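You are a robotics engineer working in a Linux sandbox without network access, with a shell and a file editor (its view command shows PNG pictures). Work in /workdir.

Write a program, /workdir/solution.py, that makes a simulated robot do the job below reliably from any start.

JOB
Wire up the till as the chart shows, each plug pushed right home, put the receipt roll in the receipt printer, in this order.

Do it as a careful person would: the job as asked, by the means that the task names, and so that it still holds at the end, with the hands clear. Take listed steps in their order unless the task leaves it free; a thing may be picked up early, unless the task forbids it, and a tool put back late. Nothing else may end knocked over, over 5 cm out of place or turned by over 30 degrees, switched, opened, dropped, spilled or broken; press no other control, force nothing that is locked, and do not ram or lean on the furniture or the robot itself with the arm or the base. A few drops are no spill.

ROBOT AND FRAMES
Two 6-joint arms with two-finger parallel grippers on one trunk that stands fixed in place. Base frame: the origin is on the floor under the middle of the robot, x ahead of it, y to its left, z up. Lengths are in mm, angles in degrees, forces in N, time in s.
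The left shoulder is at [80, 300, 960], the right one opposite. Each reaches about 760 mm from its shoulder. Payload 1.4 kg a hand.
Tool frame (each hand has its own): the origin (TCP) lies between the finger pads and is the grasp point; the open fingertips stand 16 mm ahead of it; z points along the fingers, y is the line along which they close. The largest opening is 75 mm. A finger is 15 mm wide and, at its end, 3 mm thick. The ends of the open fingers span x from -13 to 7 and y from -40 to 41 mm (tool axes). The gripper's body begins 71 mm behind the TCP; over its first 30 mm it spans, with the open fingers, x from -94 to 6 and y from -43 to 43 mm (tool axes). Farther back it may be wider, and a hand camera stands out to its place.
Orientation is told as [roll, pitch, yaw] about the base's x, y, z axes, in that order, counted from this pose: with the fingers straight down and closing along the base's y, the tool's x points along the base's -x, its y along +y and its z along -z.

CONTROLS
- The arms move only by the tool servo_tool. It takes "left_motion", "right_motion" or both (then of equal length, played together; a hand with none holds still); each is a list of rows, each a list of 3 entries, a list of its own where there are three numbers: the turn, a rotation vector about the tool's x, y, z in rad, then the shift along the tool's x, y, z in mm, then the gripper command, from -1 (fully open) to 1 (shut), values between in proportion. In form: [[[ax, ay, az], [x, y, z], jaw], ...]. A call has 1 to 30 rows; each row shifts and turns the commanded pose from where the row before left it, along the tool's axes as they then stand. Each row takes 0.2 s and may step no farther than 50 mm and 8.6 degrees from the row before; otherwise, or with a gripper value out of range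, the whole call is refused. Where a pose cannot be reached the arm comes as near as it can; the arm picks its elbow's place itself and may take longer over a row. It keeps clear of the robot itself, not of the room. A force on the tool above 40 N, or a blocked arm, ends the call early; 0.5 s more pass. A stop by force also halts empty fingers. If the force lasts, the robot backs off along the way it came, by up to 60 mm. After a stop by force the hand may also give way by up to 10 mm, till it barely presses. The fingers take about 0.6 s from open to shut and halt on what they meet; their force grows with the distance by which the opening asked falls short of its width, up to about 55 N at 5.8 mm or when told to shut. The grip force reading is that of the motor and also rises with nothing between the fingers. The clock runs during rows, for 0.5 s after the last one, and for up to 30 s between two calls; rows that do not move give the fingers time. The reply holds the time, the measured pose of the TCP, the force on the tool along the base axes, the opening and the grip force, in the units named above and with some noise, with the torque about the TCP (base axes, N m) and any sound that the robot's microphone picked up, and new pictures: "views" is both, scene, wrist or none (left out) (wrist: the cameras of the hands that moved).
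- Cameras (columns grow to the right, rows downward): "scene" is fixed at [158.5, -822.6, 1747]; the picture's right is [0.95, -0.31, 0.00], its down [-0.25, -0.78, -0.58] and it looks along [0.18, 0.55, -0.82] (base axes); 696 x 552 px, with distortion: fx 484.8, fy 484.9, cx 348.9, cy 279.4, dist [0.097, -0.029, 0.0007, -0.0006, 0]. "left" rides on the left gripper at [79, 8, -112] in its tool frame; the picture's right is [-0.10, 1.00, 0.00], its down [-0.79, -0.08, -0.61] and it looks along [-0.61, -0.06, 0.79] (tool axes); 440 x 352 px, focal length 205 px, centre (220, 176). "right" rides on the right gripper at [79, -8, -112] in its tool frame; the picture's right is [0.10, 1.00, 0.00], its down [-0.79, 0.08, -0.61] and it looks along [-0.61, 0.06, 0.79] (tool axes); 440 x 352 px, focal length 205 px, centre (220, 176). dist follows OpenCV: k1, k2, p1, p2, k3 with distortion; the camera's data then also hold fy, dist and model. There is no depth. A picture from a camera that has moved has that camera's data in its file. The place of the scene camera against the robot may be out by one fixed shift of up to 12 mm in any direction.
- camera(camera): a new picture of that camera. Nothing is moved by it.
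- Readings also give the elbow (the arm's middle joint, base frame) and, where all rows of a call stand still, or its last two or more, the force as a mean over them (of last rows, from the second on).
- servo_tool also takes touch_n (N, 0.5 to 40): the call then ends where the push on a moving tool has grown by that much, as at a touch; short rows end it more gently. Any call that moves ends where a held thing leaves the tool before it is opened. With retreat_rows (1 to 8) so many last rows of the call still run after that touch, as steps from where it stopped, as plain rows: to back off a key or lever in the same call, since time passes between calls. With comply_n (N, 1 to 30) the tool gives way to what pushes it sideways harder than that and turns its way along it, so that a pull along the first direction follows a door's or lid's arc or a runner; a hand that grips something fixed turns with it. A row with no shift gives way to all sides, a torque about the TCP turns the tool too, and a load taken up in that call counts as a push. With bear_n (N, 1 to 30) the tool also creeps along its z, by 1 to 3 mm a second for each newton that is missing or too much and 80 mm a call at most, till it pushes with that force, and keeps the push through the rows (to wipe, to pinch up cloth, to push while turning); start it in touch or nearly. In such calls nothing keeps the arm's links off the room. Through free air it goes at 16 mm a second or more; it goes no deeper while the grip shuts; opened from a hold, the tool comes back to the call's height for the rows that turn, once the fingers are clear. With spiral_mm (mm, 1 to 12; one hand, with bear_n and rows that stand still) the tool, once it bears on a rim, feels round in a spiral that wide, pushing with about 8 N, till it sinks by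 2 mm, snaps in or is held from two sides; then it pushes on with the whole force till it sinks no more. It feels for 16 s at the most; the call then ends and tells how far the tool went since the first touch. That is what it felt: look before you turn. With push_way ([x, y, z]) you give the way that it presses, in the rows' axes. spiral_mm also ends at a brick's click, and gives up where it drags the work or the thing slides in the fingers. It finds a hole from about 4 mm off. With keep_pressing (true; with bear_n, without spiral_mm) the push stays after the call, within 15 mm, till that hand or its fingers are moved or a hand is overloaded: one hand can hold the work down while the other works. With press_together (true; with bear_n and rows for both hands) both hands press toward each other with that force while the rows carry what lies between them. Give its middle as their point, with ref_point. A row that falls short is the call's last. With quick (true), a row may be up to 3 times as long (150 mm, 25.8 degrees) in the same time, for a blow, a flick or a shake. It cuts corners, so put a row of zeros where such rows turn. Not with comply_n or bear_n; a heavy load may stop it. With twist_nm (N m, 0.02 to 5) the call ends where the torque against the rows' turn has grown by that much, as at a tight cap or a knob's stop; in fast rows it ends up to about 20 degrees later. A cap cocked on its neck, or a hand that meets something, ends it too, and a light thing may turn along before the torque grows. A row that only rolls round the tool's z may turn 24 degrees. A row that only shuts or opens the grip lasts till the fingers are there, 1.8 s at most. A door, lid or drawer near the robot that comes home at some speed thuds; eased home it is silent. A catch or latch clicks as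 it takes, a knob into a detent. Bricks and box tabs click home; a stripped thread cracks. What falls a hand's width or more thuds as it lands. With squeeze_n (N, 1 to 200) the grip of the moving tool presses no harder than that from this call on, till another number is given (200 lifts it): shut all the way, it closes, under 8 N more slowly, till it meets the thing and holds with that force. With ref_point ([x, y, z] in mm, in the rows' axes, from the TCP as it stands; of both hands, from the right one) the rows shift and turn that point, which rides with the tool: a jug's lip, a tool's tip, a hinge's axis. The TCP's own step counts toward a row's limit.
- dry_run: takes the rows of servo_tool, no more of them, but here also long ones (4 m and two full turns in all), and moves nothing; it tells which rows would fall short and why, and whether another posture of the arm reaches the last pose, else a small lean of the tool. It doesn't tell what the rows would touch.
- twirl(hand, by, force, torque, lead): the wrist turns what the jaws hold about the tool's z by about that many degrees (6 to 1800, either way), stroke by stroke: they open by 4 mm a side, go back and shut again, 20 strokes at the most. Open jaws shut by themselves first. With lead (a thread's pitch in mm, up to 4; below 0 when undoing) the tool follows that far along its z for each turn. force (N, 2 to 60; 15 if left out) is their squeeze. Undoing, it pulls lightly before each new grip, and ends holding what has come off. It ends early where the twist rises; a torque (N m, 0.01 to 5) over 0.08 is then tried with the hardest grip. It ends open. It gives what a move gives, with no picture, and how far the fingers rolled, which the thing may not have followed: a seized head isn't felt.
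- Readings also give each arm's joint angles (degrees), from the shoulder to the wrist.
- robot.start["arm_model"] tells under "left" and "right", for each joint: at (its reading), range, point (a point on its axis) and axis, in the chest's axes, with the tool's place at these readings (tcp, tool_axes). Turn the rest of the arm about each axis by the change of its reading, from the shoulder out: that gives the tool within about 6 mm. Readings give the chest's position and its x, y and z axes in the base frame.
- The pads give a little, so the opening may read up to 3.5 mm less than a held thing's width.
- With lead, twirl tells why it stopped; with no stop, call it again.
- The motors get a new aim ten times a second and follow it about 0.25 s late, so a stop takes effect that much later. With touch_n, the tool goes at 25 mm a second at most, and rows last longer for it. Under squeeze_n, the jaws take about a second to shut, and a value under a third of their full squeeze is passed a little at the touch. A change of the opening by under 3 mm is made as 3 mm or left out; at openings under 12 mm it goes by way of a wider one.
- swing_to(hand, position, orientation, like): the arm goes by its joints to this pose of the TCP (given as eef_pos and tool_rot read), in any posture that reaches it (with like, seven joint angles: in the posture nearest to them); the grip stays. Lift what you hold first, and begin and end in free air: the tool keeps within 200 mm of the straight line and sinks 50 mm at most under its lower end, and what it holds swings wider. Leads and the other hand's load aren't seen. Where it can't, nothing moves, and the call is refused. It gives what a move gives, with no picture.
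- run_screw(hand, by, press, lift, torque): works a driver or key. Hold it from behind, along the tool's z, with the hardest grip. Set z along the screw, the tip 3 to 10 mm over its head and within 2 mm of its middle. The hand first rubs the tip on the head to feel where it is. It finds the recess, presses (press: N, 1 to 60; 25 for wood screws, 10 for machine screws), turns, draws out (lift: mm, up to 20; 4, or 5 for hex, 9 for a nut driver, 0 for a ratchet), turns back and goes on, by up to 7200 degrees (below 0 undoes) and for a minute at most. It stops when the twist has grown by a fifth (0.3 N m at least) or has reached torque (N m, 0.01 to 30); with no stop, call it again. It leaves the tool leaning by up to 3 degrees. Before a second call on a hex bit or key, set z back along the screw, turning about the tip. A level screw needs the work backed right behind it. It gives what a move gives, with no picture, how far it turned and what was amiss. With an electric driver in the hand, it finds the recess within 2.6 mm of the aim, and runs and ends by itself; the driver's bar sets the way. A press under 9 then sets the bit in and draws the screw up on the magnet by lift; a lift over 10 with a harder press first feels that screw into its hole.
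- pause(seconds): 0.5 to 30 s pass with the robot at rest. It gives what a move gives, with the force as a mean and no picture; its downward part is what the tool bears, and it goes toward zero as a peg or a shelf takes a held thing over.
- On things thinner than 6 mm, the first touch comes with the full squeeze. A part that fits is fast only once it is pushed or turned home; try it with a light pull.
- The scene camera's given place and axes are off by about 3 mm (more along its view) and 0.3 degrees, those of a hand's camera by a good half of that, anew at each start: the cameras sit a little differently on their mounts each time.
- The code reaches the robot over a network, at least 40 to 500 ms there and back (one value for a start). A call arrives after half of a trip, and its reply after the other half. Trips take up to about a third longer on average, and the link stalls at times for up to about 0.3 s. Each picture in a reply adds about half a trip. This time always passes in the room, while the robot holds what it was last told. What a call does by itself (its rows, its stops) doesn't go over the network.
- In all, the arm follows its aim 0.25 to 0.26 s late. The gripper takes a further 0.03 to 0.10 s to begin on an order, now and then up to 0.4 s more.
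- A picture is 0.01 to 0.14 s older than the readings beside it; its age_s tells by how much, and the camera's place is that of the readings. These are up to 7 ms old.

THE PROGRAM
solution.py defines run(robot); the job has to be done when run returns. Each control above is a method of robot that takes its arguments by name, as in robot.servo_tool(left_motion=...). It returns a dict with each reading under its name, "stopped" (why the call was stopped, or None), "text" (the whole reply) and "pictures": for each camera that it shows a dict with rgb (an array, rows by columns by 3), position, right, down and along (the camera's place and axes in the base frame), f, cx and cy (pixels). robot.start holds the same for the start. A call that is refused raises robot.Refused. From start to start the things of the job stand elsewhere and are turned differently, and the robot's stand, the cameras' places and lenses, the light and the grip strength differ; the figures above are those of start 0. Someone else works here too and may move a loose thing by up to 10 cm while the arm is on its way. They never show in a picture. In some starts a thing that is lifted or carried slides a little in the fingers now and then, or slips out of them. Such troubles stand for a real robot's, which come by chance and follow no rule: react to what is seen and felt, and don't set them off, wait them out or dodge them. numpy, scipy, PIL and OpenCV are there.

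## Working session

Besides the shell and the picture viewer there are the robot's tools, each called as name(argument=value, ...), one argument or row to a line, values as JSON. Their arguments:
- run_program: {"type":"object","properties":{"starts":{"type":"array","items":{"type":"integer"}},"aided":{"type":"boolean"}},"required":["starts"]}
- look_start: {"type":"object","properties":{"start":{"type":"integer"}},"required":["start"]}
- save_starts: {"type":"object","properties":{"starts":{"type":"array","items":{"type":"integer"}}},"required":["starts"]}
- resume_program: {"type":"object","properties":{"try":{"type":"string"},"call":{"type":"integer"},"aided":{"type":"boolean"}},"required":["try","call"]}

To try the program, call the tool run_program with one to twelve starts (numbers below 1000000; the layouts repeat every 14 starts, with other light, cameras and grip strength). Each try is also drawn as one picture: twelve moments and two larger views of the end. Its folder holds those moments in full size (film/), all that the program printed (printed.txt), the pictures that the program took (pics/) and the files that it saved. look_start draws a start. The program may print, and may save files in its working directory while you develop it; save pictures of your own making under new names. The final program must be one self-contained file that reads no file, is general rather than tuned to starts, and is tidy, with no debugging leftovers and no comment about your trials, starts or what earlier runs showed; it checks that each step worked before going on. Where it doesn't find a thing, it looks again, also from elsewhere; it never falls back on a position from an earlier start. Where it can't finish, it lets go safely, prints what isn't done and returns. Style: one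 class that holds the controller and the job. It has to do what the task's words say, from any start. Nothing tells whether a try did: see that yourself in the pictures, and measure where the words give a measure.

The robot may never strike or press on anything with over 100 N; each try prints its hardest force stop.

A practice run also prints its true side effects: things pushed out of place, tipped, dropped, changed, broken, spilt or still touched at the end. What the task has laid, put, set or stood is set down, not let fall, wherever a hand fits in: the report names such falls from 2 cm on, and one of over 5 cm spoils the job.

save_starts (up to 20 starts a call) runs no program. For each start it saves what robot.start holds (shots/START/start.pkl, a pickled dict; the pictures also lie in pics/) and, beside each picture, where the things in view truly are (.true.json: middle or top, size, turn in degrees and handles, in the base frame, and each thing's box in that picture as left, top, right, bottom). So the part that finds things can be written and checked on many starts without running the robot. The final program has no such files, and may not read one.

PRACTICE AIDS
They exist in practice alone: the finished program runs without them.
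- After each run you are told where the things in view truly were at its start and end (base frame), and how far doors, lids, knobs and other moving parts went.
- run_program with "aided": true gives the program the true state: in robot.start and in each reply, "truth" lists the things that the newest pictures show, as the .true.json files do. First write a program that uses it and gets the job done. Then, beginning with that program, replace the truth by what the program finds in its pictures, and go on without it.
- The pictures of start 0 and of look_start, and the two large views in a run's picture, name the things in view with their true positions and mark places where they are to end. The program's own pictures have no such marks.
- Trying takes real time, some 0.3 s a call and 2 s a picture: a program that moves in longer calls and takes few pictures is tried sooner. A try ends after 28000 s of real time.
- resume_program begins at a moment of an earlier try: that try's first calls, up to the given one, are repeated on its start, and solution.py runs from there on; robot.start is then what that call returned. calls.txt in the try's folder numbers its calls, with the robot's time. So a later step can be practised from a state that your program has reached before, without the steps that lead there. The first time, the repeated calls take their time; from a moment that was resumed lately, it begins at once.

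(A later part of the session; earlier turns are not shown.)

```bash
cd /workdir && sed -n 1,380p src/f_job.py
```

```text
    # ------------------------------------------------------------ finding the things

    def find_till(self):
        """Place the till roughly from whole pictures, then exactly from its sockets."""
        pictures = self.robot.start["pictures"]
        for _ in range(3):
            views = [make_view(pictures[name]) for name in ("left", "right", "scene")]
            for view, arm in zip(views, self.arms):
                self.mask_gripper(view, arm)
            for place in rough_places(views)[:2]:
                self.rough = self.till = place
                for arm in self.arms:
                    self.lock_on(arm)
                if self.fixes:
                    return
            pictures = {name: self.robot.camera(camera=name)["pictures"][name] for name in pictures}
        raise Setback("the till was not found")

    def lock_on(self, arm):
        """Look at the sockets from several sides, to learn how this arm truly stands to them."""
        middle = np.clip(0.6 * self.hand(arm)[1, 3] - 20, -200, 60)
        arm.opening, seen = 3, 0
        for x, aside, z, yaw, tilt in ((-130, 0, 175, 0, 30), (-100, -40, 115, -25, 40), (-100, 40, 115, 25, 40),
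                                       (-190, 0, 175, 0, 40), (-170, -100, 175, 15, 45), (-230, -60, 150, -10, 50)):
            pose = frame((x, middle + aside, z), hand_axes(yaw, tilt))
            if seen < 3 and (seen or z > 140) and self.reaches(arm, [pose]):
                try:
                    self.travel(arm, pose, z)
                    seen += self.look(arm).marks > 1
                except Setback:
                    continue
        arm.ready, arm.rest = seen > 1, arm.joints
        if self.fixes:
            self.park(arm)

    def arms_for(self, *points):
        """The arms that can work, each with the cost of using it at these points, the best first."""
        costs = [(sum(abs(carry(self.till, point)[1] - arm.points[0][1]) for point in points) / 60 + 2 * arm.parked, arm)
                 for arm in self.arms if arm.ready]
        return sorted(costs, key=lambda item: item[0])

    def look_at(self, point, yaw=0.0):
        """Look down on a point of the table and note what lies there."""
        for (tilt, ahead), (_, arm) in product(((0, 15), (20, 70), (40, 170)), self.arms_for(point)):
            for way in (yaw, self.bearing(arm, point)):
                place = np.r_[point[:2], 165] - euler(yaw=way)[:, 0] * ahead
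                pose = frame(np.minimum(place, [-110, 400, 165]), hand_axes(way, tilt))
                if pose[0, 3] > place[0] - 35 and self.clearances(arm, [pose], 3)[0] > 20 and self.reaches(arm, [pose]):
                    self.turn_to(arm)
                    arm.opening = 3
                    self.travel(arm, pose)
                    return self.note_table(self.look(arm))

    def note_table(self, view):
        """Bring the list of loose plugs, the roll's place and the map of litter up to date."""
        roll = spot_roll(view)
        if roll and (self.roll is None or roll.share > 0.6):
            self.roll = SimpleNamespace(kind="roll", pose=roll.pose)
        plugged = [plug for plug in self.plugs if plug.socket]
        covered = [carry(plug.pose, parts_of(plug.kind)[0] * [1.5, 1, 1]) for plug in plugged]
        if self.roll:
            covered.append(carry(self.roll.pose, parts_of("roll")[0] * 1.15))
        shown, paints, found = read_table(view, covered)
        loose = [SimpleNamespace(kind=colour, pose=fit.pose, socket=None, share=fit.share, fresh=True)
                 for colour, fit in found]
        for plug in self.plugs:
            around = carry(plug.pose, lattice([-20, 0, 20], [-12, 12], [0])[:, :, 0])
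            if not (plug.socket or sample(shown.astype(np.float32), grid_cells(around)).min() > 0.5):
                plug.share *= 0.9
                loose.append(plug)
        self.plugs = plugged
        for plug in sorted(loose, key=lambda plug: -plug.share):
            alike = [other for other in self.plugs if other.kind == plug.kind]
            if len(alike) < 2 and all(other.socket or distance(other.pose, plug.pose) > 25 for other in alike):
                self.plugs.append(plug)
        for colour, paint in paints.items():
            self.litter[colour][shown] = paint[shown] > 0.5

    def search(self, found, near=None):
        """Look over the table from one place after another until found() holds."""
        places = [(-130, 280, 0), (-130, -20, 0), (-130, -280, 0), (-130, -500, 0), (-90, 400, -20),
                  (-190, 130, 20), (-70, 130, -20), (-190, -380, -20), (-70, -150, 20), (-60, -570, 25)]
        for x, y, yaw in places if near is None else sorted(places, key=lambda place: abs(place[1] - near[1])):
            if found():
                break
            self.look_at(np.array([x, y, 0.0]), yaw)
        return found()

    def review(self, plug):
        """Look at a plug again that may have moved; True if that was needed."""
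        if plug.fresh:
            return False
        plug.fresh = True
        self.look_at(plug.pose[:3, 3])
        return True

    def loose_ends(self, colour):
        return [plug for plug in self.plugs if plug.kind == colour and not plug.socket]

    def under_loop(self, point):
        """How much a point is under a lead that hangs between two sockets, from 0 to 1."""
        ends = Counter(plug.kind for plug in self.plugs if plug.socket)
        apart = min([box_distance(point, *loop_of(colour)) for colour in ends if ends[colour] == 2], default=np.inf)
        return np.clip(1 - apart / 55, 0, 1)

    # ------------------------------------------------------------ choosing how to take a plug

    def litter_at(self, plug, pose, xs, ys):
        """How much of these points round a plug's pose is covered by other leads."""
        cells = grid_cells(carry(lying(plug.kind, *pose[:2, 3], heading(pose)), lattice(xs, ys, [0])[:, :, 0]))
        return np.max([sample(paint, cells) for colour, paint in self.litter.items() if colour != plug.kind], 0).mean()

    def grips(self, plug, pose, arm, options):
        """Those of the options (cost, grip) that this arm can use on a plug at this pose, the best first."""
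        (width, height), boxes, rated = girth(plug.kind, pose), self.obstacles(arm), []
        others = np.array([other.pose[:3, 3] for other in self.plugs if other is not plug] + [BAY])
        for cost, grip in options:
            hand, xs = grip_pose(plug.kind, pose, grip), grip.slide + np.r_[-6:13:3]
            beside = np.linspace(width / 2 + 2, (width + grip.room) / 2 + 5, 6)
            litter = self.litter_at(plug, pose, xs, np.r_[-beside, beside]) * is_loose(pose)
            if litter > 0.035 and not grip.lift and self.boldness < 3:
                continue  # the fingers would pinch another lead
            cost += litter * (30 if grip.lift else 100) + self.litter_at(plug, pose, xs, [-4, 0, 4]) * 60
            cost += 12 * (np.linalg.norm(others - (hand @ arm.mount)[:3, 3], axis=1).min() < 45)
            highest = grip.lift + (width + grip.room / 2) * abs(hand[:3, 1] @ pose[:3, 1 + (not on_side(pose))])
            cost += 3 * max(0, highest + 5 - height)
            cost += 40 * self.under_loop(pose[:3, 3]) + 10 * self.under_loop((hand @ arm.mount)[:3, 3])
            rated.append((cost + 4 * self.boldness * self.dice.random(), grip, hand))
        for cost, grip, hand in sorted(rated, key=lambda item: item[0]):
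            way = [hand, shifted(hand, [0, 0, 30]), self.hover(hand)]
            if self.clearances(arm, way, width + grip.room, boxes=boxes).min() > 4 and self.reaches(arm, way):
                yield cost, grip

    @staticmethod
    def hover(hand):
        """The pose from which the hand comes down to a grip: above and behind it, and off the devices' faces."""
        return shifted(hand, hand[:3, 0] * [27, 27, 0] + [-np.clip(hand[0, 3] + 60, 0, 25), 0, 70])

    def stand_off(self, arm, socket, in_hand):
        """The hand's pose before a socket, if possible with the held plug seen against a plain face; or None."""
        for depth, above in ((-40, -19 if socket.startswith("till") else 5), (-25, 12), (-15, 35)):
            pose = seated(socket, depth, (0, above)) @ inverse(in_hand)
            if self.reaches(arm, [pose]):
                return pose

    def seat_cost(self, arm, socket, kind, in_hand):
        """How tight it is for this arm to push a plug home that it holds like this; None if it cannot."""
        way = [pose @ inverse(in_hand) for pose in (seated(socket), seated(socket, -16), seated(socket, -10, (0, 25)))]
        joints = self.joints_for(arm, way[0])
        if (joints is None or joints[2] < PUSHING_ELBOW or not self.reaches(arm, way, joints)
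                or self.stand_off(arm, socket, in_hand) is None):
            return None
        pushing = joints + self.give(arm, joints, 24 * AHEAD)
        clearance = self.clearances(arm, way, breadth(kind, in_hand)).min()
        if clearance > 4 and ((arm.limits[0] < pushing) & (pushing < arm.limits[1])).all():
            return max(0, 9.5 - clearance) + max(0, 75 - joints[2]) / 6

    def holds(self, arm, socket, pose):
        """The grips on a plug at this pose with which this arm can push it home in a socket, as (cost, grip)."""
        kind, found = SOCKETS[socket][0], []
        for group in HOLDS:
            for tilt, lean, slide in [] if found else group:
                grip = Grip(tilt, lean + roll_of(pose), 0, 22, slide, 0)
                cost = self.seat_cost(arm, socket, kind, clamped(grip_pose(kind, pose, grip), pose))
                if cost is not None:
                    found.append((cost + abs(tilt - 43) / 2 + abs(slide + 3) / 2, grip))
        return found

    def in_reach(self, socket):
        """Whether a plug can go straight from the table to this socket."""
        return any(self.holds(arm, socket, lying(SOCKETS[socket][0], -150, 0, 0)) for arm in self.arms if arm.ready)

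    def plan_grip(self, plug, pose, socket):
        """The best (cost, arm, grip) to take a plug at this pose straight to a socket, or None."""
        if on_side(pose):
            return None
        roll, plans = roll_of(pose), []
        leans = roll + np.array([0, 9, -9] + [-np.copysign(16, roll)] * int(abs(roll) > 20))
        to_serve = [SOCKETS[name][1] for name in self.open_sockets() if SOCKETS[name][0] == plug.kind]
        for arm_cost, arm in self.arms_for(pose[:3, 3], *to_serve):
            if plans and arm_cost > plans[0][0]:
                break
            options = self.holds(arm, socket, pose)
            if is_loose(pose):  # it lines itself up, so the hand may be turned a little
                options = [(cost + abs(lean - 0.65 * roll) / 2 + abs(skew) / 4 + abs(22 - abs(lean) / 2 - room) / 5
                            + 6 * bool(lean), grip._replace(lean=lean, skew=skew, room=room))
                           for (cost, grip), lean, skew, room in product(options, leans, (0, 12, -12), (22, 12))]
            plans += [(arm_cost + cost, arm, grip) for cost, grip in islice(self.grips(plug, pose, arm, options), 1)]
        return min(plans, key=lambda plan: plan[0], default=None)

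    def anchor(self, plug):
        """Where a plug's lead is fast, if its other end is in a socket."""
        return next((carry(other.pose, (-27, 0, 0)) for other in self.plugs
                     if other.kind == plug.kind and other.socket and other is not plug), None)

    def free_places(self, plug, near):
        """Poses on the open table, near this one, to which a plug's lead lets it go, the best first.

        A lead that is fast at its other end twists the less, the straighter it runs."""
        rated, anchor = [], self.anchor(plug)
        xs = np.unique(np.clip(near[0, 3] + np.array([-100, -50, -25, 0, 25, 50, 100]), -195, -70))
        for x, aside, turning in product(xs, np.r_[-210:211:30], np.r_[-120:121:30]):
            place = lying(plug.kind, x, near[1, 3] + aside, heading(near) + turning)
            cost = distance(place, near) / 10 + abs(turning) / 8
            if anchor is not None:
                way = carry(place, (-27, 0, 0)) - anchor
                if np.linalg.norm(way) > LEAD_LENGTH - 25:
                    continue
                cost += (LEAD_LENGTH - way @ place[:3, 0]) / (5 if on_side(plug.pose) else 15)
            cost += 150 * self.litter_at(plug, place, np.r_[-24:31:6], np.r_[-24:25:4])
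            cost += 40 * self.under_loop(place[:3, 3]) + max(0, TABLE_FRONT + 25 - carry(place, (-110, 0, 0))[0]) / 2
            rated.append((cost, place))
        return [place for _, place in sorted(rated, key=lambda item: item[0])]

    def landing(self, arm, kind, in_hand, place, roll):
        """The hand's pose that sets a plug down at a place with this roll, or None if the arm cannot do that."""
        hand, width = place @ frame(axes=euler(roll)) @ inverse(in_hand), PLUG[kind][1]
        corners = np.vstack([carry(in_hand, parts_of(kind)[0]), *finger_corners(width)])
        hand = shifted(hand, [0, 0, -carry(hand, corners)[:, 2].min()])
        way = [hand, shifted(hand, [0, 0, 25] - 30 * hand[:3, 2])]
        if (self.under_loop(carry(hand, (-10, 0, -90))) < 0.8 and self.clearances(arm, way, width + 4).min() > 2
                and self.reaches(arm, way)):
            return hand

    def plan_shift(self, plug, socket):
        """How to move a plug to a place from where it can be taken for a socket: (arm, grip, place, roll), or None.

        A plug that lies on its side is set down tipped so far that it falls flat."""
        roll, rolls, tilts, height = roll_of(plug.pose), [0], (35, 20, 0), girth(plug.kind, plug.pose)[1]
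        if on_side(plug.pose):
            roll, rolls, tilts = roll - np.copysign(90, roll), np.copysign([35, 145], roll), (0,)
        options = [(abs(grip.tilt - 20) / 10 + abs(grip.lean * np.cos(np.radians(grip.skew)) - 0.7 * roll) / 3
                    + abs((grip.skew + 90) % 180 - 90) / 5 + (22 - grip.room) / 5 + grip.lift / 2, grip)
                   for grip in map(Grip._make, product(tilts, (0, 10, -10, 18, -18, 26, -26, 34, -34),
                                                       (0, 20, -20, 180, 160, 200), (22, 12), (0,), (0, 0.55 * height)))]
        ways = sorted(((arm_cost + cost, arm, grip) for arm_cost, arm in self.arms_for(plug.pose[:3, 3])
                       for cost, grip in islice(self.grips(plug, plug.pose, arm, options), 12)), key=lambda way: way[0])
        for place in self.free_places(plug, plug.pose)[:250] if ways else []:
            for roll, (_, arm, grip) in product(rolls, ways):
                if self.landing(arm, plug.kind, clamped(grip_pose(plug.kind, plug.pose, grip), plug.pose), place, roll) is not None:
                    plan = self.plan_grip(plug, place, socket)
                    if plan and (self.boldness or is_plain(plan[2])):
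                        return arm, grip, place, roll
                    break

    # ------------------------------------------------------------ taking and laying down

    def lose(self, plug):
        """Forget a plug that is not where it was, and look for it there."""
        self.plugs = [other for other in self.plugs if other is not plug]
        self.look_at(plug.pose[:3, 3])
        raise Setback(f"a {plug.kind} plug is not where it was")

    def close_in(self, arm, plug, grip):
        """Bring the open fingers round a plug on the table, looking as they come nearer."""
        def above(height):
            return shifted(grip_pose(plug.kind, plug.pose, grip), [0, 0, height])

        self.travel(arm, self.hover(above(0)), 130)
        fit = fit_lying(self.look(arm), plug.pose, plug.kind, (0, 30, -30), ((0, 0), (6, 0), (-6, 0), (0, 6), (0, -6)), 16)
        if fit.share < 0.45:
            self.lose(plug)
        planned, plug.pose, plug.fresh = plug.pose, fit.pose, True
        if distance(fit.pose, planned) > 12 or (fit.pose[:3, 0] @ planned[:3, 0] < 0.96):
            raise Setback(f"a {plug.kind} plug has moved")
        if abs(roll_of(fit.pose) - roll_of(planned)) % 165 > 15 or abs(fit.pose[2, 0] - planned[2, 0]) > 0.15:
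            raise Setback(f"a {plug.kind} plug lies tipped")
        self.follow(arm, [above(28)], 15)
        self.settle(arm, above(20), DOWN, 3, 2)
        fit = fit_outline(self.look(arm), plug.pose, plug.kind, spread(1.5, 2, 1.5, 0.5, 0.5, 2), (6, 3, 2, 1.5))
        if fit.share < 0.15:
            self.lose(plug)
        if fit.share > 0.4:
            plug.pose = fit.pose
        self.settle(arm, above(0), DOWN, 1.8, 3, beyond=2.5 * (is_loose(plug.pose) and not grip.lift))

    def pick(self, arm, plug, grip, squarely=True):
        """Grip a plug, gently at first: the fingers' opening tells whether they have it alone, and by which faces."""
        self.turn_to(arm)
        arm.opening = girth(plug.kind, plug.pose)[0] + grip.room
        self.close_in(arm, plug, grip)
        self.set_jaws(arm, 0, squeeze_n=12)
        width, height = breadth(plug.kind, clamped(self.hand(arm), plug.pose)), girth(plug.kind, plug.pose)[1]
        if arm.width < (width + 1.5 if squarely else np.hypot(width, height) - 1.5):
            self.set_jaws(arm, 0, squeeze_n=200)
            if abs(arm.width + 1 - width) < 1:
                return self.note_grip(arm, plug)
            if abs(arm.width + 1 - height) < 0.7:
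                plug.pose = lying(plug.kind, *plug.pose[:2, 3], heading(plug.pose), roll_of(plug.pose) + 90)
                raise Setback(f"a {plug.kind} plug lies on another face than it seemed to")
            if not squarely and arm.width > min(width, height) - 2:
                return self.note_grip(arm, plug)
        plug.fresh = False
        raise Setback(f"the fingers missed a {plug.kind} plug")

    def note_grip(self, arm, thing):
        thing.gripped = inverse(nudged(arm.mount, self.errors[arm.errors][9:])) @ clamped(self.hand(arm), thing.pose)
        arm.held, thing.in_camera, thing.width, thing.sightings, thing.cant = thing, thing.gripped, arm.width, [], 0
        for plug in self.plugs:
            plug.fresh = False

    def slack_pull(self, arm):
        """The shift toward its other end that keeps the held plug's lead slack as it is lifted."""
        anchor = self.anchor(arm.held)
        way = np.zeros(3) if anchor is None else (anchor - self.hand(arm)[:3, 3]) * [1, 1, 0]
        return way * max(0, 1 - 0.77 * LEAD_LENGTH / max(np.linalg.norm(way), 1))

    def lay_down(self, arm, places, roll):
        """Set the held plug down at the first of these places that the arm can reach."""
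        for place in places:
            hand = self.landing(arm, arm.held.kind, self.in_hand(arm), place, roll)
            if hand is not None:
                self.travel(arm, shifted(hand, [0, 0, 22]), 45, self.slack_pull(arm))
                self.follow(arm, [shifted(hand, DOWN)], 8)
                return self.let_go(arm)
        raise Setback(f"there is no place for a {arm.held.kind} plug")

    def let_go(self, arm, room=14):
        """Open the fingers a little and draw the hand away, backward and, as far as the arm reaches, up."""
        thing, hand = arm.held, self.hand(arm)
        if thing and thing.kind != "roll" and not thing.socket:
            thing.pose = hand @ self.in_hand(arm)
        arm.held = None
        self.set_jaws(arm, min(FULL_OPENING, max(arm.opening, arm.width + room)))
        back = shifted(hand, [0, 0, 8] - 25 * hand[:3, 2])
        for way in [back, shifted(back, [0, 0, 30])], [back], [shifted(hand, [-30, 0, 12])]:
            if self.joints_for(arm, way[-1], arm.joints, 2) is not None:
                return self.follow(arm, way, 12)

    def shift(self, plugs, socket):
        """Move one of these plugs to where it can be taken better; False if there is no way to."""
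        for plug in plugs:
            plan = self.plan_shift(plug, socket)
            if plan and not self.review(plug):
                arm, grip, place, roll = plan
                self.pick(arm, plug, grip, squarely=False)
                self.lay_down(arm, [place], roll)
            if plan:
                return True
        return False

    def laying_way(self, arm, socket, place):
        """The hand's poses that lift the held lead clear and lay it from this place toward a socket, or None.

        A plug that could come to rest on its narrow side is toppled over its broad one, then dragged into line."""
        def holding(x, y, z, yaw, pitch):
            return frame((x, y, z), euler(0, pitch, yaw)) @ frame((72, 0, 0)) @ inverse(self.in_hand(arm))

        hand, (x, y), side = self.hand(arm), place[:2, 3], np.sign(heading(place))
        end, (_, width, height, _, _) = SOCKETS[socket][1][1] + side * 25, PLUG[arm.held.kind]
        for above, yaw, pitch, share in product((35, 10), -side * np.array([45, 20, 0, -25, -50]), (-20, -40), (0, 0.5, 1)):
            if height < width < 1.3 * height:
                foot = np.array([max(x, -150), y + side * 55])
                stops = [(*foot, HANGING + above), (*foot, HANGING), (*foot + euler(yaw=yaw)[:2, 0] * 60, 280),
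                         (x + 20, y + 0.27 * (end - y), 235)]
            else:
                stops = [(x, y + side * 20, HANGING + above), (x, y + side * 20, HANGING), (x, y + 0.27 * (end - y), 250)]
            lifting = min(hand[1, 3] + share * (y - hand[1, 3]) / 2, 290)
            hands = [shifted(hand, [-10, 0, 100]),
                     holding(np.clip(hand[0, 3], -170, -130), lifting, HANGING + above, share * yaw, pitch),
                     *(holding(*stop, yaw, pitch) for stop in stops),
                     holding(x, y + 0.65 * (end - y), 165, yaw, pitch / 2), holding(x / 2 - 75, end, 100, yaw, 0)]
            way = [pose for a, b in zip([hand] + hands, hands) for pose in between(a, b, 40, 8)]
            if all(self.reaches(arm, [pose]) for pose in hands[2:0:-1]) and self.reaches(arm, way, arm.joints):
                clearances = self.clearances(arm, way, arm.width)
                if clearances[:3].min() > -2 and clearances[3:].min() > 12:
                    return hands

    def lay_out(self, arm, socket):
        """Lift a loose lead clear of the others and lay it so that its far end is easy to take next; False if it can't be.

        The best side for that is the right, where no leads hang yet."""
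        plug, goal = arm.held, SOCKETS[socket][1][1]
        far = SimpleNamespace(kind=plug.kind, socket=None, share=0.5, fresh=False)
        self.plugs = [other for other in self.plugs if other.kind != plug.kind or other is plug]
        rated, second = [], fellow(socket) if self.in_reach(fellow(socket)) else socket
        for side, x, slack in product((1, -1), (-135, -150, -110, -166), (0, 50, 100)):
            place = lying(plug.kind, x, goal + side * (325 + 0.55 * x - slack), side * 75)
            cost = (abs(x + 135) / 8 + slack / 4 + 150 * self.litter_at(far, place, np.r_[-40:41:8], np.r_[-24:25:4])
                    + 60 * self.under_loop(place[:3, 3]) + 60 * (side > 0))
```

```bash
cd /workdir && sed -n 381,740p src/f_job.py
```

```text
            rated.append((cost, place))
        for _, far.pose in sorted(rated, key=lambda item: item[0]):
            way = self.laying_way(arm, socket, far.pose)
            if way and self.plan_grip(far, far.pose, second):
                self.plugs.append(far)
                arm.parked = False
                self.follow(arm, way[:3], 25)
                self.drive(arm, [], still=12)  # the lead stops swinging
                self.follow(arm, way[3:], 18)
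                return True
        return False

    # ------------------------------------------------------------ plugging in

    def nose(self, arm):
        """Where the tip of the held plug's nose is."""
        length, _, _, _, nose = PLUG[arm.held.kind]
        return carry(self.hand(arm) @ self.in_hand(arm), (length / 2 + nose, 0, 0))

    def seating(self, arm, socket, depth, offset=(0, 0)):
        """The hand's pose with the held plug's nose so deep in a socket."""
        play = -SIDE_PLAY * np.sin(np.radians(self.bearing(arm, SOCKETS[socket][1])))
        return seated(socket, depth, np.add(offset, (play, 0)), arm.held.cant) @ inverse(self.in_hand(arm))

    def take_bearings(self, arm, socket, before):
        """Look from a pose before a socket; if no mark shows there, look from higher up as well."""
        if not self.look(arm).marks:
            for aside in (0, -35, 35):
                with suppress(Setback):
                    self.travel(arm, self.seating(arm, socket, -55, (aside, 55)), 0)
                    if self.look(arm).marks > 1:
                        break
            self.travel(arm, before, 0)
            self.look(arm)

    def choose_cant(self, arm, socket):
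        """Pitch the held plug against its socket as little as gives the hand room and reach to push it home."""
        for arm.held.cant in (0, 2, -2, 4, -4):
            home = self.seating(arm, socket, None)
            if self.joints_for(arm, home, arm.joints) is not None and self.clearances(arm, [home], arm.width)[0] > 3.5:
                return
        raise Setback(f"a {arm.held.kind} plug sits askew in the fingers")

    def plug_in(self, arm, socket):
        """Carry the held plug to a socket, line it up by sight and push it home."""
        plug, binds = arm.held, 0
        before = self.stand_off(arm, socket, self.in_hand(arm))
        if before is None:
            raise Setback(f"a {plug.kind} plug sits askew in the fingers")
        self.travel(arm, before, max(SOCKETS[socket][1][2] + 25, 95), self.slack_pull(arm))
        for offset in ((0, 0.5), (0, 0.5), (1.2, 1.5), (-1.2, -0.5), (-1.2, 1.5), (1.2, -0.5)):
            self.take_bearings(arm, socket, before)
            self.settle(arm, self.seating(arm, socket, -10, (0, -2)), AHEAD, 3, 2)
            self.look(arm)
            self.choose_cant(arm, socket)
            self.settle(arm, self.seating(arm, socket, -4, offset), AHEAD, 2, 2)
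            self.look(arm)
            self.settle(arm, self.seating(arm, socket, 0, offset), AHEAD, 1.3, 5, beyond=3.5, force=3)
            touch = self.nose(arm)[0]
            if self.push_home(arm, socket, offset):
                return
            if self.nose(arm)[0] < touch + 1.5:
                ray = plug.gripped[:3, 3] / np.linalg.norm(plug.gripped[:3, 3])
                plug.gripped = shifted(plug.gripped, -0.7 * self.nose(arm)[0] * ray)
            else:
                binds += 1
            self.draw_back(arm)
            self.follow(arm, [before], 12)
            if binds == 2:
                break
        raise Setback(f"a {plug.kind} plug did not go into the {socket} socket")

    def push_home(self, arm, socket, offset=(0, 0)):
        """Push with growing force until the plug snaps in, and let go; False if it stands on the socket's rim."""
        plug, first = arm.held, self.nose(arm)[0]
        for force in PUSHES:
            self.press(arm, self.seating(arm, socket, self.nose(arm)[0] + 2.5, offset), force)
            if self.reply["text"].rfind("snap") > self.reply["text"].rfind("pop"):
                if self.reply["stopped"]:  # the hand has backed off, and may have taken the plug along
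                    self.press(arm, self.seating(arm, socket, self.nose(arm)[0] + 2.5, offset), PUSHES[1])
                plug.socket, plug.pose = socket, seated(socket)
                self.let_go(arm)
                self.in_doubt |= self.inspect(plug, self.look(arm)) > HOME_WITHIN
                return True
            depth, *aside = self.nose(arm) - SOCKETS[socket][1]
            if np.hypot(*aside) > 4.5 or (force[0] > 20 and depth < first + 1.5):
                break
        return False

    def draw_back(self, arm):
        """Pull the held plug straight off the nearest socket, no harder than needed."""
        socket = min(SOCKETS, key=lambda name: np.linalg.norm(SOCKETS[name][1] - self.nose(arm)))
        for force in (2, 5, 9, 14, 20, 26):
            depth, *aside = self.nose(arm) - SOCKETS[socket][1]
            if depth > -4 and np.hypot(*aside) < 25:
                self.press(arm, self.seating(arm, socket, depth - 6, aside if force == 2 else (0, 0.5)), -force * AHEAD)
        if depth > -15 and np.hypot(*aside) < 25:
            self.follow(arm, [self.seating(arm, socket, -25, (0, 3))], 8)

    def inspect(self, plug, view):
        """How far a plug stands out of its socket in this view; infinite if it is not seen there."""
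        home = seated(plug.socket)
        fit = best_fit(fit_outline(view, shifted(home, -out * AHEAD), plug.kind, spread(2.5, 0.7, 0.5, 1, 1.5, 1.5), (4, 2.5, 1.5))
                       for out in (0, 4, 8))
        return home[0, 3] - fit.pose[0, 3] if fit.share > 0.4 else np.inf

    def stands_out(self, plug):
        """How far a plug stands out of its socket; if it seems to, it is looked at from other sides too."""
        outs = []
        for (_, arm), yaw in product(self.arms_for(plug.pose[:3, 3]), (0, 25, -25, 45)):
            pose = frame(plug.pose[:3, 3] + euler(yaw=yaw) @ [-60, 0, 0] + [0, 0, 85], hand_axes(yaw, 25))
            if self.clearances(arm, [pose], 50)[0] > 12 and self.reaches(arm, [pose]):
                self.turn_to(arm)
                arm.opening = 50
                self.travel(arm, pose, 160)
                outs.append(self.inspect(plug, self.look(arm)))
                if outs[-1] < HOME_WITHIN or len(outs) == 3:
                    break
        return min(outs, default=0)

    def take_seated(self, plug, bound_for):
        """Grip a plug that sits in a socket, so as to push it home in that or another; gives the arm that has it."""
        known, socket, plug.socket = self.plugs, plug.socket, None
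        try:
            plan = self.plan_grip(plug, plug.pose, bound_for)
            if not plan:
                raise Setback(f"the plug in the {socket} socket cannot be gripped")
            self.pick(plan[1], plug, plan[2])
        except Setback:
            self.plugs, plug.socket, plug.pose = known, socket, seated(socket)
            raise
        return plan[1]

    def check_plugs(self):
        """Look at every plug that should be home; push in one that stands out, and forget one that is gone."""
        for plug in sorted((plug for plug in self.plugs if plug.socket), key=lambda plug: -plug.pose[1, 3]):
            out, socket = self.stands_out(plug), plug.socket
            if out == np.inf:
                self.plugs = [other for other in self.plugs if other is not plug]
            elif out > HOME_WITHIN:
                plug.pose = shifted(plug.pose, -out * AHEAD)
                arm = self.take_seated(plug, socket)
                if not self.push_home(arm, socket):
                    self.draw_back(arm)
                    self.plug_in(arm, socket)
        self.in_doubt = False

    def lay_anew(self, plug):
        """Pull out a lead whose free end cannot be had, lay it out afresh and plug it in again."""
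        socket, arm = plug.socket, self.take_seated(plug, plug.socket)
        self.draw_back(arm)
        self.lay_out(arm, socket)
        self.plug_in(arm, socket)

    def move_over(self, plug, socket):
        """Take a plug by its corners, which only a socket lets the fingers do, and move it to another socket."""
        arm = self.take_seated(plug, socket)
        self.draw_back(arm)
        self.plug_in(arm, socket)

    # ------------------------------------------------------------ the wiring, step by step

    def open_sockets(self):
        """The sockets that still lack a plug, in the order to serve them."""
        return [socket for socket in ORDER if all(plug.socket != socket for plug in self.plugs)]

    def advance(self, socket):
        """Bring a loose plug to a socket, or nearer to that; False if none can be had."""
        plans = [(self.plan_grip(plug, plug.pose, socket), plug) for plug in self.loose_ends(SOCKETS[socket][0])]
        plans.sort(key=lambda item: item[0][0] if item[0] else 50 + 40 * self.under_loop(item[1].pose[:3, 3]))
        plan, plug = plans[0]
        if self.review(plug):
            return True
        if not (plan and (is_plain(plan[2]) or self.boldness)) and self.shift([plug for _, plug in plans], socket):
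            self.setbacks[socket] += 0.5
            return True
        if plan:
            _, arm, grip = plan
            self.pick(arm, plug, grip)
            if self.anchor(plug) is None and not self.lay_out(arm, socket):
                if self.seat_cost(arm, fellow(socket), plug.kind, self.in_hand(arm)) is not None and self.lay_out(arm, fellow(socket)):
                    socket = fellow(socket)
            self.plug_in(arm, socket)
        return bool(plan)

    def work_on(self, socket):
        """Take the next step toward having a plug in this socket."""
        colour, place, _ = SOCKETS[socket]
        fast = [plug for plug in self.plugs if plug.kind == colour and plug.socket]
        if not self.in_reach(socket):
            if fast:
                return self.move_over(fast[0], socket)
            socket = fellow(socket)
        stuck = fast and self.setbacks[socket] > 5 * (1 + self.setbacks[colour])
        if stuck or not (self.search(lambda: self.loose_ends(colour), place) and self.advance(socket)):
            self.plugs = [plug for plug in self.plugs if plug.socket or plug.kind != colour]
            if not fast:
                raise Setback(f"no {colour} plug is within reach")
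            self.setbacks.update([colour, socket])
            self.lay_anew(fast[0])

    def attempt(self, name, step, *arguments):
        """Try a step; after each setback, its choices are varied more boldly."""
        self.boldness = min(int(self.setbacks[name]), 3)
        try:
            step(*arguments)
        except (Setback, np.linalg.LinAlgError) as setback:
            self.setbacks[name] += 1
            self.recover(setback)

    def recover(self, setback):
        """After a setback, leave the hands empty and off the table."""
        print(f"Setback: {setback}.")
        for arm in self.arms:
            for _ in range(4):
                with suppress(Setback):
                    self.unload(arm)
                    break

    def unload(self, arm):
        """Set down what is still in a hand."""
        thing = arm.held
        if thing and arm.width < 2.5:
            thing.pose, arm.held = shifted(thing.pose, (self.hand(arm) - thing.pose)[:3, 3] * [1, 1, 0]), None
            self.roll = None if thing is self.roll else self.roll
        if not arm.held:
            if self.hand(arm)[2, 3] < 60:
                self.let_go(arm)
            return
        thing.width = arm.width
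        if thing is self.roll:
            self.set_roll_down(arm, thing.pose)
        else:
            self.draw_back(arm)
            anchored = self.anchor(thing) is not None and is_loose(thing.pose)
            places = self.free_places(thing, thing.pose if anchored else self.hand(arm) @ self.in_hand(arm))
            self.lay_down(arm, places, 90 * (abs(self.in_hand(arm)[1, 1]) < 0.7))

    def wire_up(self):
        """Serve the sockets one by one; the plugs are checked at the end, and when one may have come out."""
        checked = False
        while True:
            sockets = [socket for socket in self.open_sockets() if self.setbacks[socket] < PATIENCE]
            if (self.in_doubt or not (sockets or checked)) and self.setbacks["check"] < PATIENCE:
                self.in_doubt = checked = True
                self.attempt("check", self.check_plugs)
            elif sockets:
                checked = False
                self.setbacks[sockets[0]] += 0.1
                self.attempt(sockets[0], self.work_on, sockets[0])
            else:
                return

    # ------------------------------------------------------------ the roll

    def roll_landing(self, arm, in_hand, place):
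        """The hand's pose that lays the roll at a place, or None if the arm cannot do that."""
        for skew, tilt in product((0, 180), (22, 35, 10, 45, 0)):
            axes = hand_axes(heading(place) + skew, tilt)
            hand = frame(place[:3, 3] - axes @ in_hand[:3, 3], axes)
            if self.reaches(arm, [hand, shifted(hand, [0, 0, 80])]):
                return hand

    def plan_roll_grip(self):
        """The arm and the grip with which to take the roll by its end faces."""
        pose = self.roll.pose
        for (_, arm), skew, tilt in product(self.arms_for(pose[:3, 3], BAY), (0, 180), (22, 35, 10, 0)):
            grip = Grip(tilt, 0, skew, FULL_OPENING - ROLL_WIDTH, 0, 5)
            hand = grip_pose("roll", pose, grip)
            if (self.clearances(arm, [hand], FULL_OPENING, boxes=self.obstacles(arm)[:-1])[0] > 3
                    and self.reaches(arm, [hand, self.hover(hand)])
                    and self.roll_landing(arm, clamped(hand, pose), frame(BAY)) is not None):
                return arm, grip
        self.roll = None
        raise Setback("the roll lies out of reach")

    def take_roll(self):
        """Grip the roll, after a look that tells whether it is still there; gives the arm that has it."""
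        roll, (arm, grip) = self.roll, self.plan_roll_grip()
        self.turn_to(arm)
        arm.opening = FULL_OPENING
        self.travel(arm, self.hover(grip_pose("roll", roll.pose, grip)), 140)
        for height in (35, 0):
            view, self.roll = self.look(arm), None
            fit = fit_outline(view, roll.pose, "roll", spread(5, 5, 2, 0.5, 0.5, 6), (9, 5, 3, 2))
            if fit.share < 0.4 or distance(fit.pose, roll.pose) > 15:
                self.note_table(view)
                raise Setback("the roll is not where it was")
            self.roll, roll.pose = roll, fit.pose
            self.follow(arm, [shifted(grip_pose("roll", roll.pose, grip), [0, 0, height + 10])], 12)
            self.settle(arm, shifted(grip_pose("roll", roll.pose, grip), [0, 0, height]), DOWN, 3, 2)
        self.set_jaws(arm, 0, squeeze_n=25)
        if abs(arm.width - ROLL_WIDTH) > 5:
            self.roll = None
            raise Setback("the fingers missed the roll")
        self.note_grip(arm, roll)
        return arm

    def set_roll_down(self, arm, place):
        """Carry the held roll over a place, lower it until it lies there, and let go."""
        def landing(height):
            hand = self.roll_landing(arm, self.in_hand(arm), place)
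            if hand is None:
                raise Setback("the roll's place is out of reach")
            return shifted(hand, [0, 0, height])

        self.travel(arm, landing(55), 125)
        self.look(arm)
        self.settle(arm, landing(45), DOWN, 3, 3)
        self.look(arm)
        self.follow(arm, [landing(10)], 10)
        self.follow(arm, [landing(-4)], 4)
        self.let_go(arm, 10)

    def check_bay(self):
        """Look whether the roll lies in the printer."""
        for (_, arm), tilt in product(self.arms_for(BAY), (22, 35, 45)):
            pose = frame(BAY + [-15, 0, 75], hand_axes(0, tilt))
            if self.reaches(arm, [pose]):
                self.turn_to(arm)
                arm.opening = FULL_OPENING
                self.travel(arm, pose, 135)
                view = self.look(arm)
                fit = best_fit(fit_outline(view, frame(BAY + [x, 0, 0]), "roll", spread(5, 8, 2, 0.5, 0.5, 8), (9, 5, 3, 2))
                               for x in (0, -10, 10))
                if fit.share > 0.45 and (abs(fit.pose[:3, 3] - BAY) < [20, 30, 12]).all():
                    self.roll_loaded = True
                    return
        self.roll = None
        raise Setback("the roll is not in the printer")

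    def load_roll(self):
        if self.search(lambda: self.roll, BAY):
            self.set_roll_down(self.take_roll(), frame(BAY))
        self.check_bay()

    # ------------------------------------------------------------ the whole job

    def run(self):
        self.attempt("till", self.find_till)
        if any(arm.ready for arm in self.arms):
            self.attempt("search", self.search, lambda: len(self.plugs) == len(SOCKETS))
            self.wire_up()
            while not (self.open_sockets() or self.roll_loaded) and self.setbacks["roll"] < PATIENCE:
                self.attempt("roll", self.load_roll)
            if self.in_doubt:
                self.wire_up()
            for arm in self.arms * 2:
                self.attempt("park", self.park, arm)
        undone = [f"no plug is home in the {socket} socket" for socket in self.open_sockets()]
        undone += [] if self.roll_loaded else ["the roll is not in the printer"]
        print("Not done: " + "; ".join(undone) + "." if undone else "The till is wired up and the roll is in the printer.")


def run(robot):
    TillJob(robot).run()
```

```bash
cd /workdir && diff src_v4/a_model.py src/a_model.py; diff src_v4/e_core.py src/e_core.py
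```

```text
71c71
< TRUNK = np.array([((-300, -600, 0), (160, 600, 840)), ((-300, -400, 0), (105, 400, 1000))])  # boxes in the base frame
---
> TRUNK = np.array([((-80, -420, 790), (160, 420, 850)), ((-80, -345, 0), (105, 345, 1000))])  # boxes in the base frame
235a236,240
> def is_loose(pose):
>     """Whether a plug lies on the table, rather than sits in a socket."""
>     return pose[2, 3] < 25
> 
> 
237c242
<     """The hand's pose for a grip on a plug or the roll that lies at this pose."""
---
>     """The hand's pose for a grip on a plug or the roll at this pose; on the table, the fingertips go right down."""
240c245
<     if kind == "roll":
---
>     if kind == "roll" or not is_loose(pose):
248,252c253,263
<     """How a thing at this pose sits in the tool frame once the fingers have shut on it and lined it up."""
<     pose = inverse(hand) @ pose
<     across = pose[:3, 1 + abs(pose[1, 1:3]).argmax()]
<     swing = np.cross(across * np.sign(across[1]), [0, 1, 0])
<     return frame(pose[:3, 3] * [1, 0, 1], turn(swing / np.sinc(np.arcsin(np.linalg.norm(swing)) / np.pi)) @ pose[:3, :3])
---
>     """How a thing at this pose sits in the tool frame once the fingers have shut on it; a loose plug lines up."""
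>     held = inverse(hand) @ pose
>     across = held[:3, 1 + abs(held[1, 1:3]).argmax()]
>     swing = np.cross(across * np.sign(across[1]), [0, 1, 0]) * is_loose(pose)
>     return frame(held[:3, 3] * [1, 0, 1], turn(swing / np.sinc(np.arcsin(np.linalg.norm(swing)) / np.pi)) @ held[:3, :3])
> 
> 
> def breadth(kind, held):
>     """How far apart the fingers stand on a plug that sits like this in the tool frame."""
>     _, width, height, radius, _ = PLUG[kind]
>     return abs(held[1, 1:3]) @ [width - 2 * radius, height - 2 * radius] + 2 * radius
16a17
> PUSHING_ELBOW = 45  # degrees that the elbow has to stay bent for a push
23a25,30
> # Ways to hold a plug for a socket, as (tilt, lean, slide). A later group serves where the arm can use none before it:
> # steep ones for a socket close to the trunk, leaning ones for a socket far to the side.
> HOLDS = [list(product((43, 48.5, 35), [0], (-3, -7, -10, 1))),
>          list(product((27, 20, 14), [0], (-7, -10, -13))),
>          list(product((48.5, 55), (30, -30), (-3, -7)))]
> 
33,35c40,42
< def sighting_offset(socket):
<     """Where before a socket a held plug is seen against a plain face."""
<     return (0, -19) if socket.startswith("till") else (0, 5)
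---
> def fellow(socket):
>     """The socket at the other end of this one's lead."""
>     return next(name for name in SOCKETS if name != socket and SOCKETS[name][0] == SOCKETS[socket][0])
337c344
<                     or box_distance(carry(tool, CAMERA), TRUNK[:, 0], TRUNK[:, 1]).min() < 35 + margin / 2
---
>                     or box_distance(carry(tool, CAMERA), TRUNK[:, 0], TRUNK[:, 1]).min() < 32 + margin / 8
```

```bash
cd /workdir && cat src/b_scene.py; cat dev/dbg.py; cat dev/odd.sh dev/brief.sh
```

```text
# ---------------------------------------------------------------- pictures
# A view is a picture with its camera's pose and a mask of the pixels that are free of the robot.


def make_view(picture):
    axes = np.column_stack([picture["right"], picture["down"], picture["along"]])
    return SimpleNamespace(
        image=picture["rgb"].astype(np.float32), free=np.ones(picture["rgb"].shape[:2], np.float32),
        pose=frame(picture["position"], Rotation.from_matrix(axes).as_matrix()),
        focal=np.array([picture["f"], picture.get("fy", picture["f"])], float),
        centre=np.array([picture["cx"], picture["cy"]]) - 0.5, distortion=picture.get("dist", (0, 0))[:2])


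def project(view, points, camera=None):
    """The pixels at which points appear, for the view's own camera pose unless another is given."""
    local = carry(inverse(view.pose if camera is None else camera), points)
    plane = local[..., :2] / np.maximum(local[..., 2:], 1)
    square = np.minimum((plane ** 2).sum(-1, keepdims=True), 2)
    return plane * (1 + view.distortion[0] * square + view.distortion[1] * square ** 2) * view.focal + view.centre


def sample(image, pixels):
    pixels = np.clip(pixels, -9, 9999).astype(np.float32)
    return cv2.remap(image, pixels[..., 0], pixels[..., 1], cv2.INTER_LINEAR)


def blurred(image, sigma):
    return cv2.GaussianBlur(image.astype(np.float32), (0, 0), sigma)


def cover(mask, pixels, margin):
    """Clear the mask over the convex hull of these pixels."""
    hull = cv2.convexHull(np.clip(pixels, -3000, 3000).round().astype(np.int32))
    cv2.fillConvexPoly(mask, hull, 0)
    cv2.polylines(mask, [hull], True, 0, 2 * margin + 1)


def hidden(points, eye, boxes):
    """Which points have one of the boxes between them and the eye."""
    way = eye - points
    way = np.where(np.abs(way) < 1e-6, 1e-6, way)
    result = np.zeros(points.shape[:-1], bool)
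    for low, high, *_ in boxes:
        a, b = (low - points) / way, (high - points) / way
        enter, leave = np.minimum(a, b).max(-1), np.maximum(a, b).min(-1)
        result |= (enter < leave) & (leave > 1e-3) & (enter < 1)
    return result


def rough_places(views):
    """Likely poses of the till in the base frame, best first, from the pattern of dark, light and table."""
    table = lattice([-150, -90, -45, -14, 20, 60, 110], np.r_[-560:440:30], [0]).reshape(-1, 3)
    points = [table[np.min([box_distance(table, *box[:2]) for box in DEVICES.values()], 0) > 8]]
    looks = [(0.2, 1.0)] * len(points[0])
    for low, high, shade in DEVICES.values():
        for axis, place in ((2, high[2] + 1), (0, low[0] - 1), (1, low[1] - 1), (1, high[1] + 1)):
            spans = [np.linspace(a + 12, b - 12, max(2, int((b - a) / 32))) for a, b in zip(low, high)]
            spans[0] = spans[0][spans[0] < 170]
            spans[axis] = [place]
            points.append(lattice(*spans).reshape(-1, 3))
            looks += [(1.0 if shade == LIGHT else -1.0, 0.0)] * len(points[-1])
    points, looks = np.vstack(points), np.float32(looks)
    logs = [np.log(blurred(view.image, 2) + 8) for view in views]
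    features = [np.dstack([log.mean(2), np.clip(log[..., 2] - log[..., 0], -0.05, 0.5), view.free])
                for log, view in zip(logs, views)]

    def match(view, feature, origins, axes):
        shown = ~hidden(points, (view.pose[:3, 3] - origins.mean(0)) @ axes, DEVICES.values())
        seen = sample(feature, project(view, origins[:, None] + points[shown] @ axes.T))
        weight = (seen[..., 2] > 0.99) + np.float32(1e-6)
        total, score = weight.sum(1), 0
        for channel in range(2):
            a, b = (v - ((v * weight).sum(1) / total)[:, None] for v in (seen[..., channel], looks[shown, channel]))
            score += (a * b * weight).sum(1) / np.sqrt((a * a * weight).sum(1) * (b * b * weight).sum(1) + 1e-6)
        return score * np.minimum(total / 150, 1)

    def best(xs, ys, yaws):
        origins = lattice(xs, ys, [TABLE_HEIGHT]).reshape(-1, 3)
        scores = [sum(match(*pair, origins, euler(yaw=yaw)) for pair in zip(views, features)) for yaw in yaws]
        return sorted(((s.max(), *origins[s.argmax(), :2], yaw) for s, yaw in zip(scores, yaws)), reverse=True)

    rough = [place for y in range(-500, 600, 200)
             for place in best(np.r_[250:750:25], np.r_[y - 100:y + 100:25], np.r_[-60:61:5])]
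    places = []
    for _, x, y, yaw in sorted(rough, reverse=True):
        if len(places) < 4 and all(np.hypot(x - p[1], y - p[2]) + 8 * abs(yaw - p[3]) > 120 for p in places):
            places.append(best(x + np.r_[-25:26:5], y + np.r_[-25:26:5], yaw + np.r_[-5:6])[0])
    return [frame((x, y, TABLE_HEIGHT), euler(yaw=yaw)) for _, x, y, yaw in sorted(places, reverse=True)]



# ======================================================== development only
import pickle as _pk, time as _time, traceback as _tb
np.set_printoptions(precision=1,suppress=True,linewidth=220)
_LOG=[]; _F=open('dbg.txt','a',buffering=1); _N=[0]
def _s(a):
    if isinstance(a,(float,np.floating)): return '%.2f'%a
    if isinstance(a,np.ndarray): return '['+' '.join('%.1f'%x for x in a.ravel())+']'
    return str(a)
def say(*a): print('%4d'%_N[0],*map(_s,a),file=_F)
class Rec:
    def __init__(s,robot): s._r=robot; s.start=robot.start; s.Refused=robot.Refused; _LOG.append(('start',{},robot.start))
    def __getattr__(s,n):
        def f(**k):
            r=getattr(s._r,n)(**k); _N[0]+=1; _LOG.append((n,k,{a:b for a,b in r.items() if a!='pictures'}))
            extra=[l for l in r['text'].split('\n') if not l.startswith(('left_','right_','chest','time','stops so far','picture','{','left joints','right joints','head'))]
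            if extra and n!='camera': say('!!',extra)
            return r
        return f
def pose6(T): return np.r_[T[:3,3],Rotation.from_matrix(T[:3,:3]).as_euler('xyz',degrees=True)].round(1)
def hand6(T): return pose6(T@frame(axes=FINGERS_DOWN))
def p3(T): return '(%.0f %.0f %.0f / %.0f)'%(*T[:3,3],heading(T))
def dump(): _pk.dump(_LOG,open('log.pkl','wb'))
def wrap(name,before=None,after=None):
    old=getattr(TillJob,name)
    def f(self,*a,**k):
        x=before(self,*a,**k) if before else None; r=old(self,*a,**k)
        if after: after(self,r,x,*a,**k)
        return r
    setattr(TillJob,name,f)
def _after_look(self,v,before,arm,*a,**k):
    h=arm.held
    say('  look',arm.name[0],'marks',v.marks,hand6(v.hand),'corr',difference(v.hand,before)[:3],*(('held',_best[0],pose6(frame(axes=hand_axes(0,47))@self.in_hand(arm))) if h else ()))
    _LOG.append(('view',dict(arm=arm.name,n=_N[0],pose=v.pose,hand=v.hand,mount=v.mount,marks=v.marks,joints=arm.joints,width=arm.width,travel=arm.travel,till=self.till,nominal=arm.mount,table=v.table,
        fix=(self.fixes[-1].pose,self.fixes[-1].noise) if v.marks else None,held=h and (h.kind,h.in_camera,h.gripped),plugs=[(p.kind,p.pose,p.socket) for p in self.plugs],roll=self.roll and self.roll.pose),self.reply))
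wrap('look',lambda s,arm,*a,**k:s.hand(arm),_after_look)
wrap('drive',lambda s,arm,*a,**k:(arm.joints,arm.aim),lambda s,r,x,arm,aims,*a,**k:_LOG.append(('drive',dict(n=_N[0],arm=arm.name,q0=x[0],a0=x[1],q=arm.joints,a=arm.aim,rows=len(aims)),None)))
def p4(T): return p3(T)+('R%.0f'%roll_of(T) if abs(roll_of(T))>3 else '')+('P%.0f'%np.degrees(-T[2,0]) if abs(T[2,0])>.06 else '')
def g4(g): return '(t%g l%.0f k%g r%g s%g u%g)'%tuple(g)
wrap('note_table',None,lambda s,*a:say('  table',*['%s%s%.1f%s'%(p.kind[0],p4(p.pose),p.share,'' if p.fresh else '?') for p in s.plugs if not p.socket],'roll',s.roll and p3(s.roll.pose)))
_cur=[None]
wrap('attempt',lambda s,name,*a:_cur.__setitem__(0,name))
wrap('plan_shift',None,lambda s,r,*a:say('SHIFT',r and p3(r[2]),r and r[3]))
wrap('laying_way',None,lambda s,r,x,arm,so,place:r and say('LAY',p3(place),pose6(r[2]@s.in_hand(arm)).round().astype(int).tolist()[2:]))
def _state(s): _pk.dump({k:v for k,v in vars(s).items() if k not in('robot','reply')},open('state_%d.pkl'%_N[0],'wb'))
wrap('recover',lambda s,why:(_state(s),say('SETBACK',_cur[0],':',why,[a.width for a in s.arms])))
wrap('pick',lambda s,arm,plug,grip,**k:say('WORK',_cur[0],':',arm.name[0],plug.kind,p4(plug.pose),g4(grip)),lambda s,r,x,arm,thing,grip,**k:say('  picked w',arm.width,'prior',pose6(frame(axes=hand_axes(0,47))@s.in_hand(arm))))
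_sock=[None]
def _nose(s,arm): return s.nose(arm)-SOCKETS[_sock[0]][1]
wrap('push_home',lambda s,arm,socket,*a:(_sock.__setitem__(0,socket),say('  aligned',_nose(s,arm))),lambda s,r,x,arm,socket,*a:say('HOME' if r else 'MISSED',socket))
wrap('press',None,lambda s,r,x,arm,goal,force:say('  press',int(force[0]),_nose(s,arm)) if arm.held and _sock[0] else 0)
_fo=fit_outline; _best=[0]
def best_fit(fits):
    r=max(fits,key=lambda f:f.share); _best[0]=r.share; return r
wrap('inspect',None,lambda s,r,x,plug,view:say('  out',plug.socket,r,_best[0]))
def run(robot):
    j=TillJob(Rec(robot)); t=_time.time()
    try: (experiment if 'experiment' in globals() else TillJob.run)(j)
    except BaseException: say(_tb.format_exc()); raise
    finally: say('END',j.reply['time'],'real %.0f'%(_time.time()-t),'cpu %.0f'%_time.process_time(),{k:int(v) for k,v in j.setbacks.items() if v>=1}); dump()
wrap('check_bay',None,lambda s,r,x:say('BAY ok',_best[0]))
wrap('take_roll',lambda s:say('WORK roll',p3(s.roll.pose)),lambda s,r,x:say('  picked w',r.width))
_print=print
def print(*a,**k):
    if k or not str(a[0]).startswith('Setback'): _print(*a,**k)
#!/bin/bash
# odd.sh run [width] [lines]: only the steps that were not clean
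/workdir/dev/brief.sh $1 ${2:-190} | sed -E 's/LAY \(([^)]*)\) \[[^]]*\]/LAY \1/' | grep -v -E 'w1[0-9.]+ +([0-9]+ LAY [^A-Z]*)?HOME( [0-9]+ SHIFT [^A-Z]*)?( \|)? *$' | grep -v -E '^$|BAY ok [0-9.]+ \|$' | head -${3:-30}
#!/bin/bash
# brief.sh run [width] : one line per step; clean steps are shortened
grep -v -E '^ *[0-9]+   (look|table|press|aligned)' /workdir/runs/$1/dbg.txt | grep -v "!! \['heard: snap[^]]*'\]$" | sed -E 's/ +/ /g' | awk '/WORK|END/{printf "\n"} {printf "%s |", $0}' | sed -E 's/\| ?[0-9]+ (aligned|HOME|MISSED|out|picked)/| \1/g; s/prior \[[^]]*\]//g; s/(HOME|MISSED|out) (till|cash|receipt|power|card) ?[A-Za-z]*/\1/g; s/(HOME|MISSED|out) scanner/\1/g; s/WORK //; s/SETBACK [^:]*: /SB /g; s/\| out -?[01]\.[0-9]+ [01]\.[0-9]+ //g; s/ \| picked w ([0-9.]+)0 +/ w\1 /; s/ \[[0-9.]+, [0-9.]+\]//g; s/(till|cash|receipt) //g; s/\(t43 l-?0 k0 r22 s-3 u0\)//; s/ \/ /\//g; s/MISSED/M/g; s/a [a-z]+ plug //g; s/hand out of reach, approached as far as the arm can//g;s/\| //g' | cut -c1-${2:-200}; echo
```

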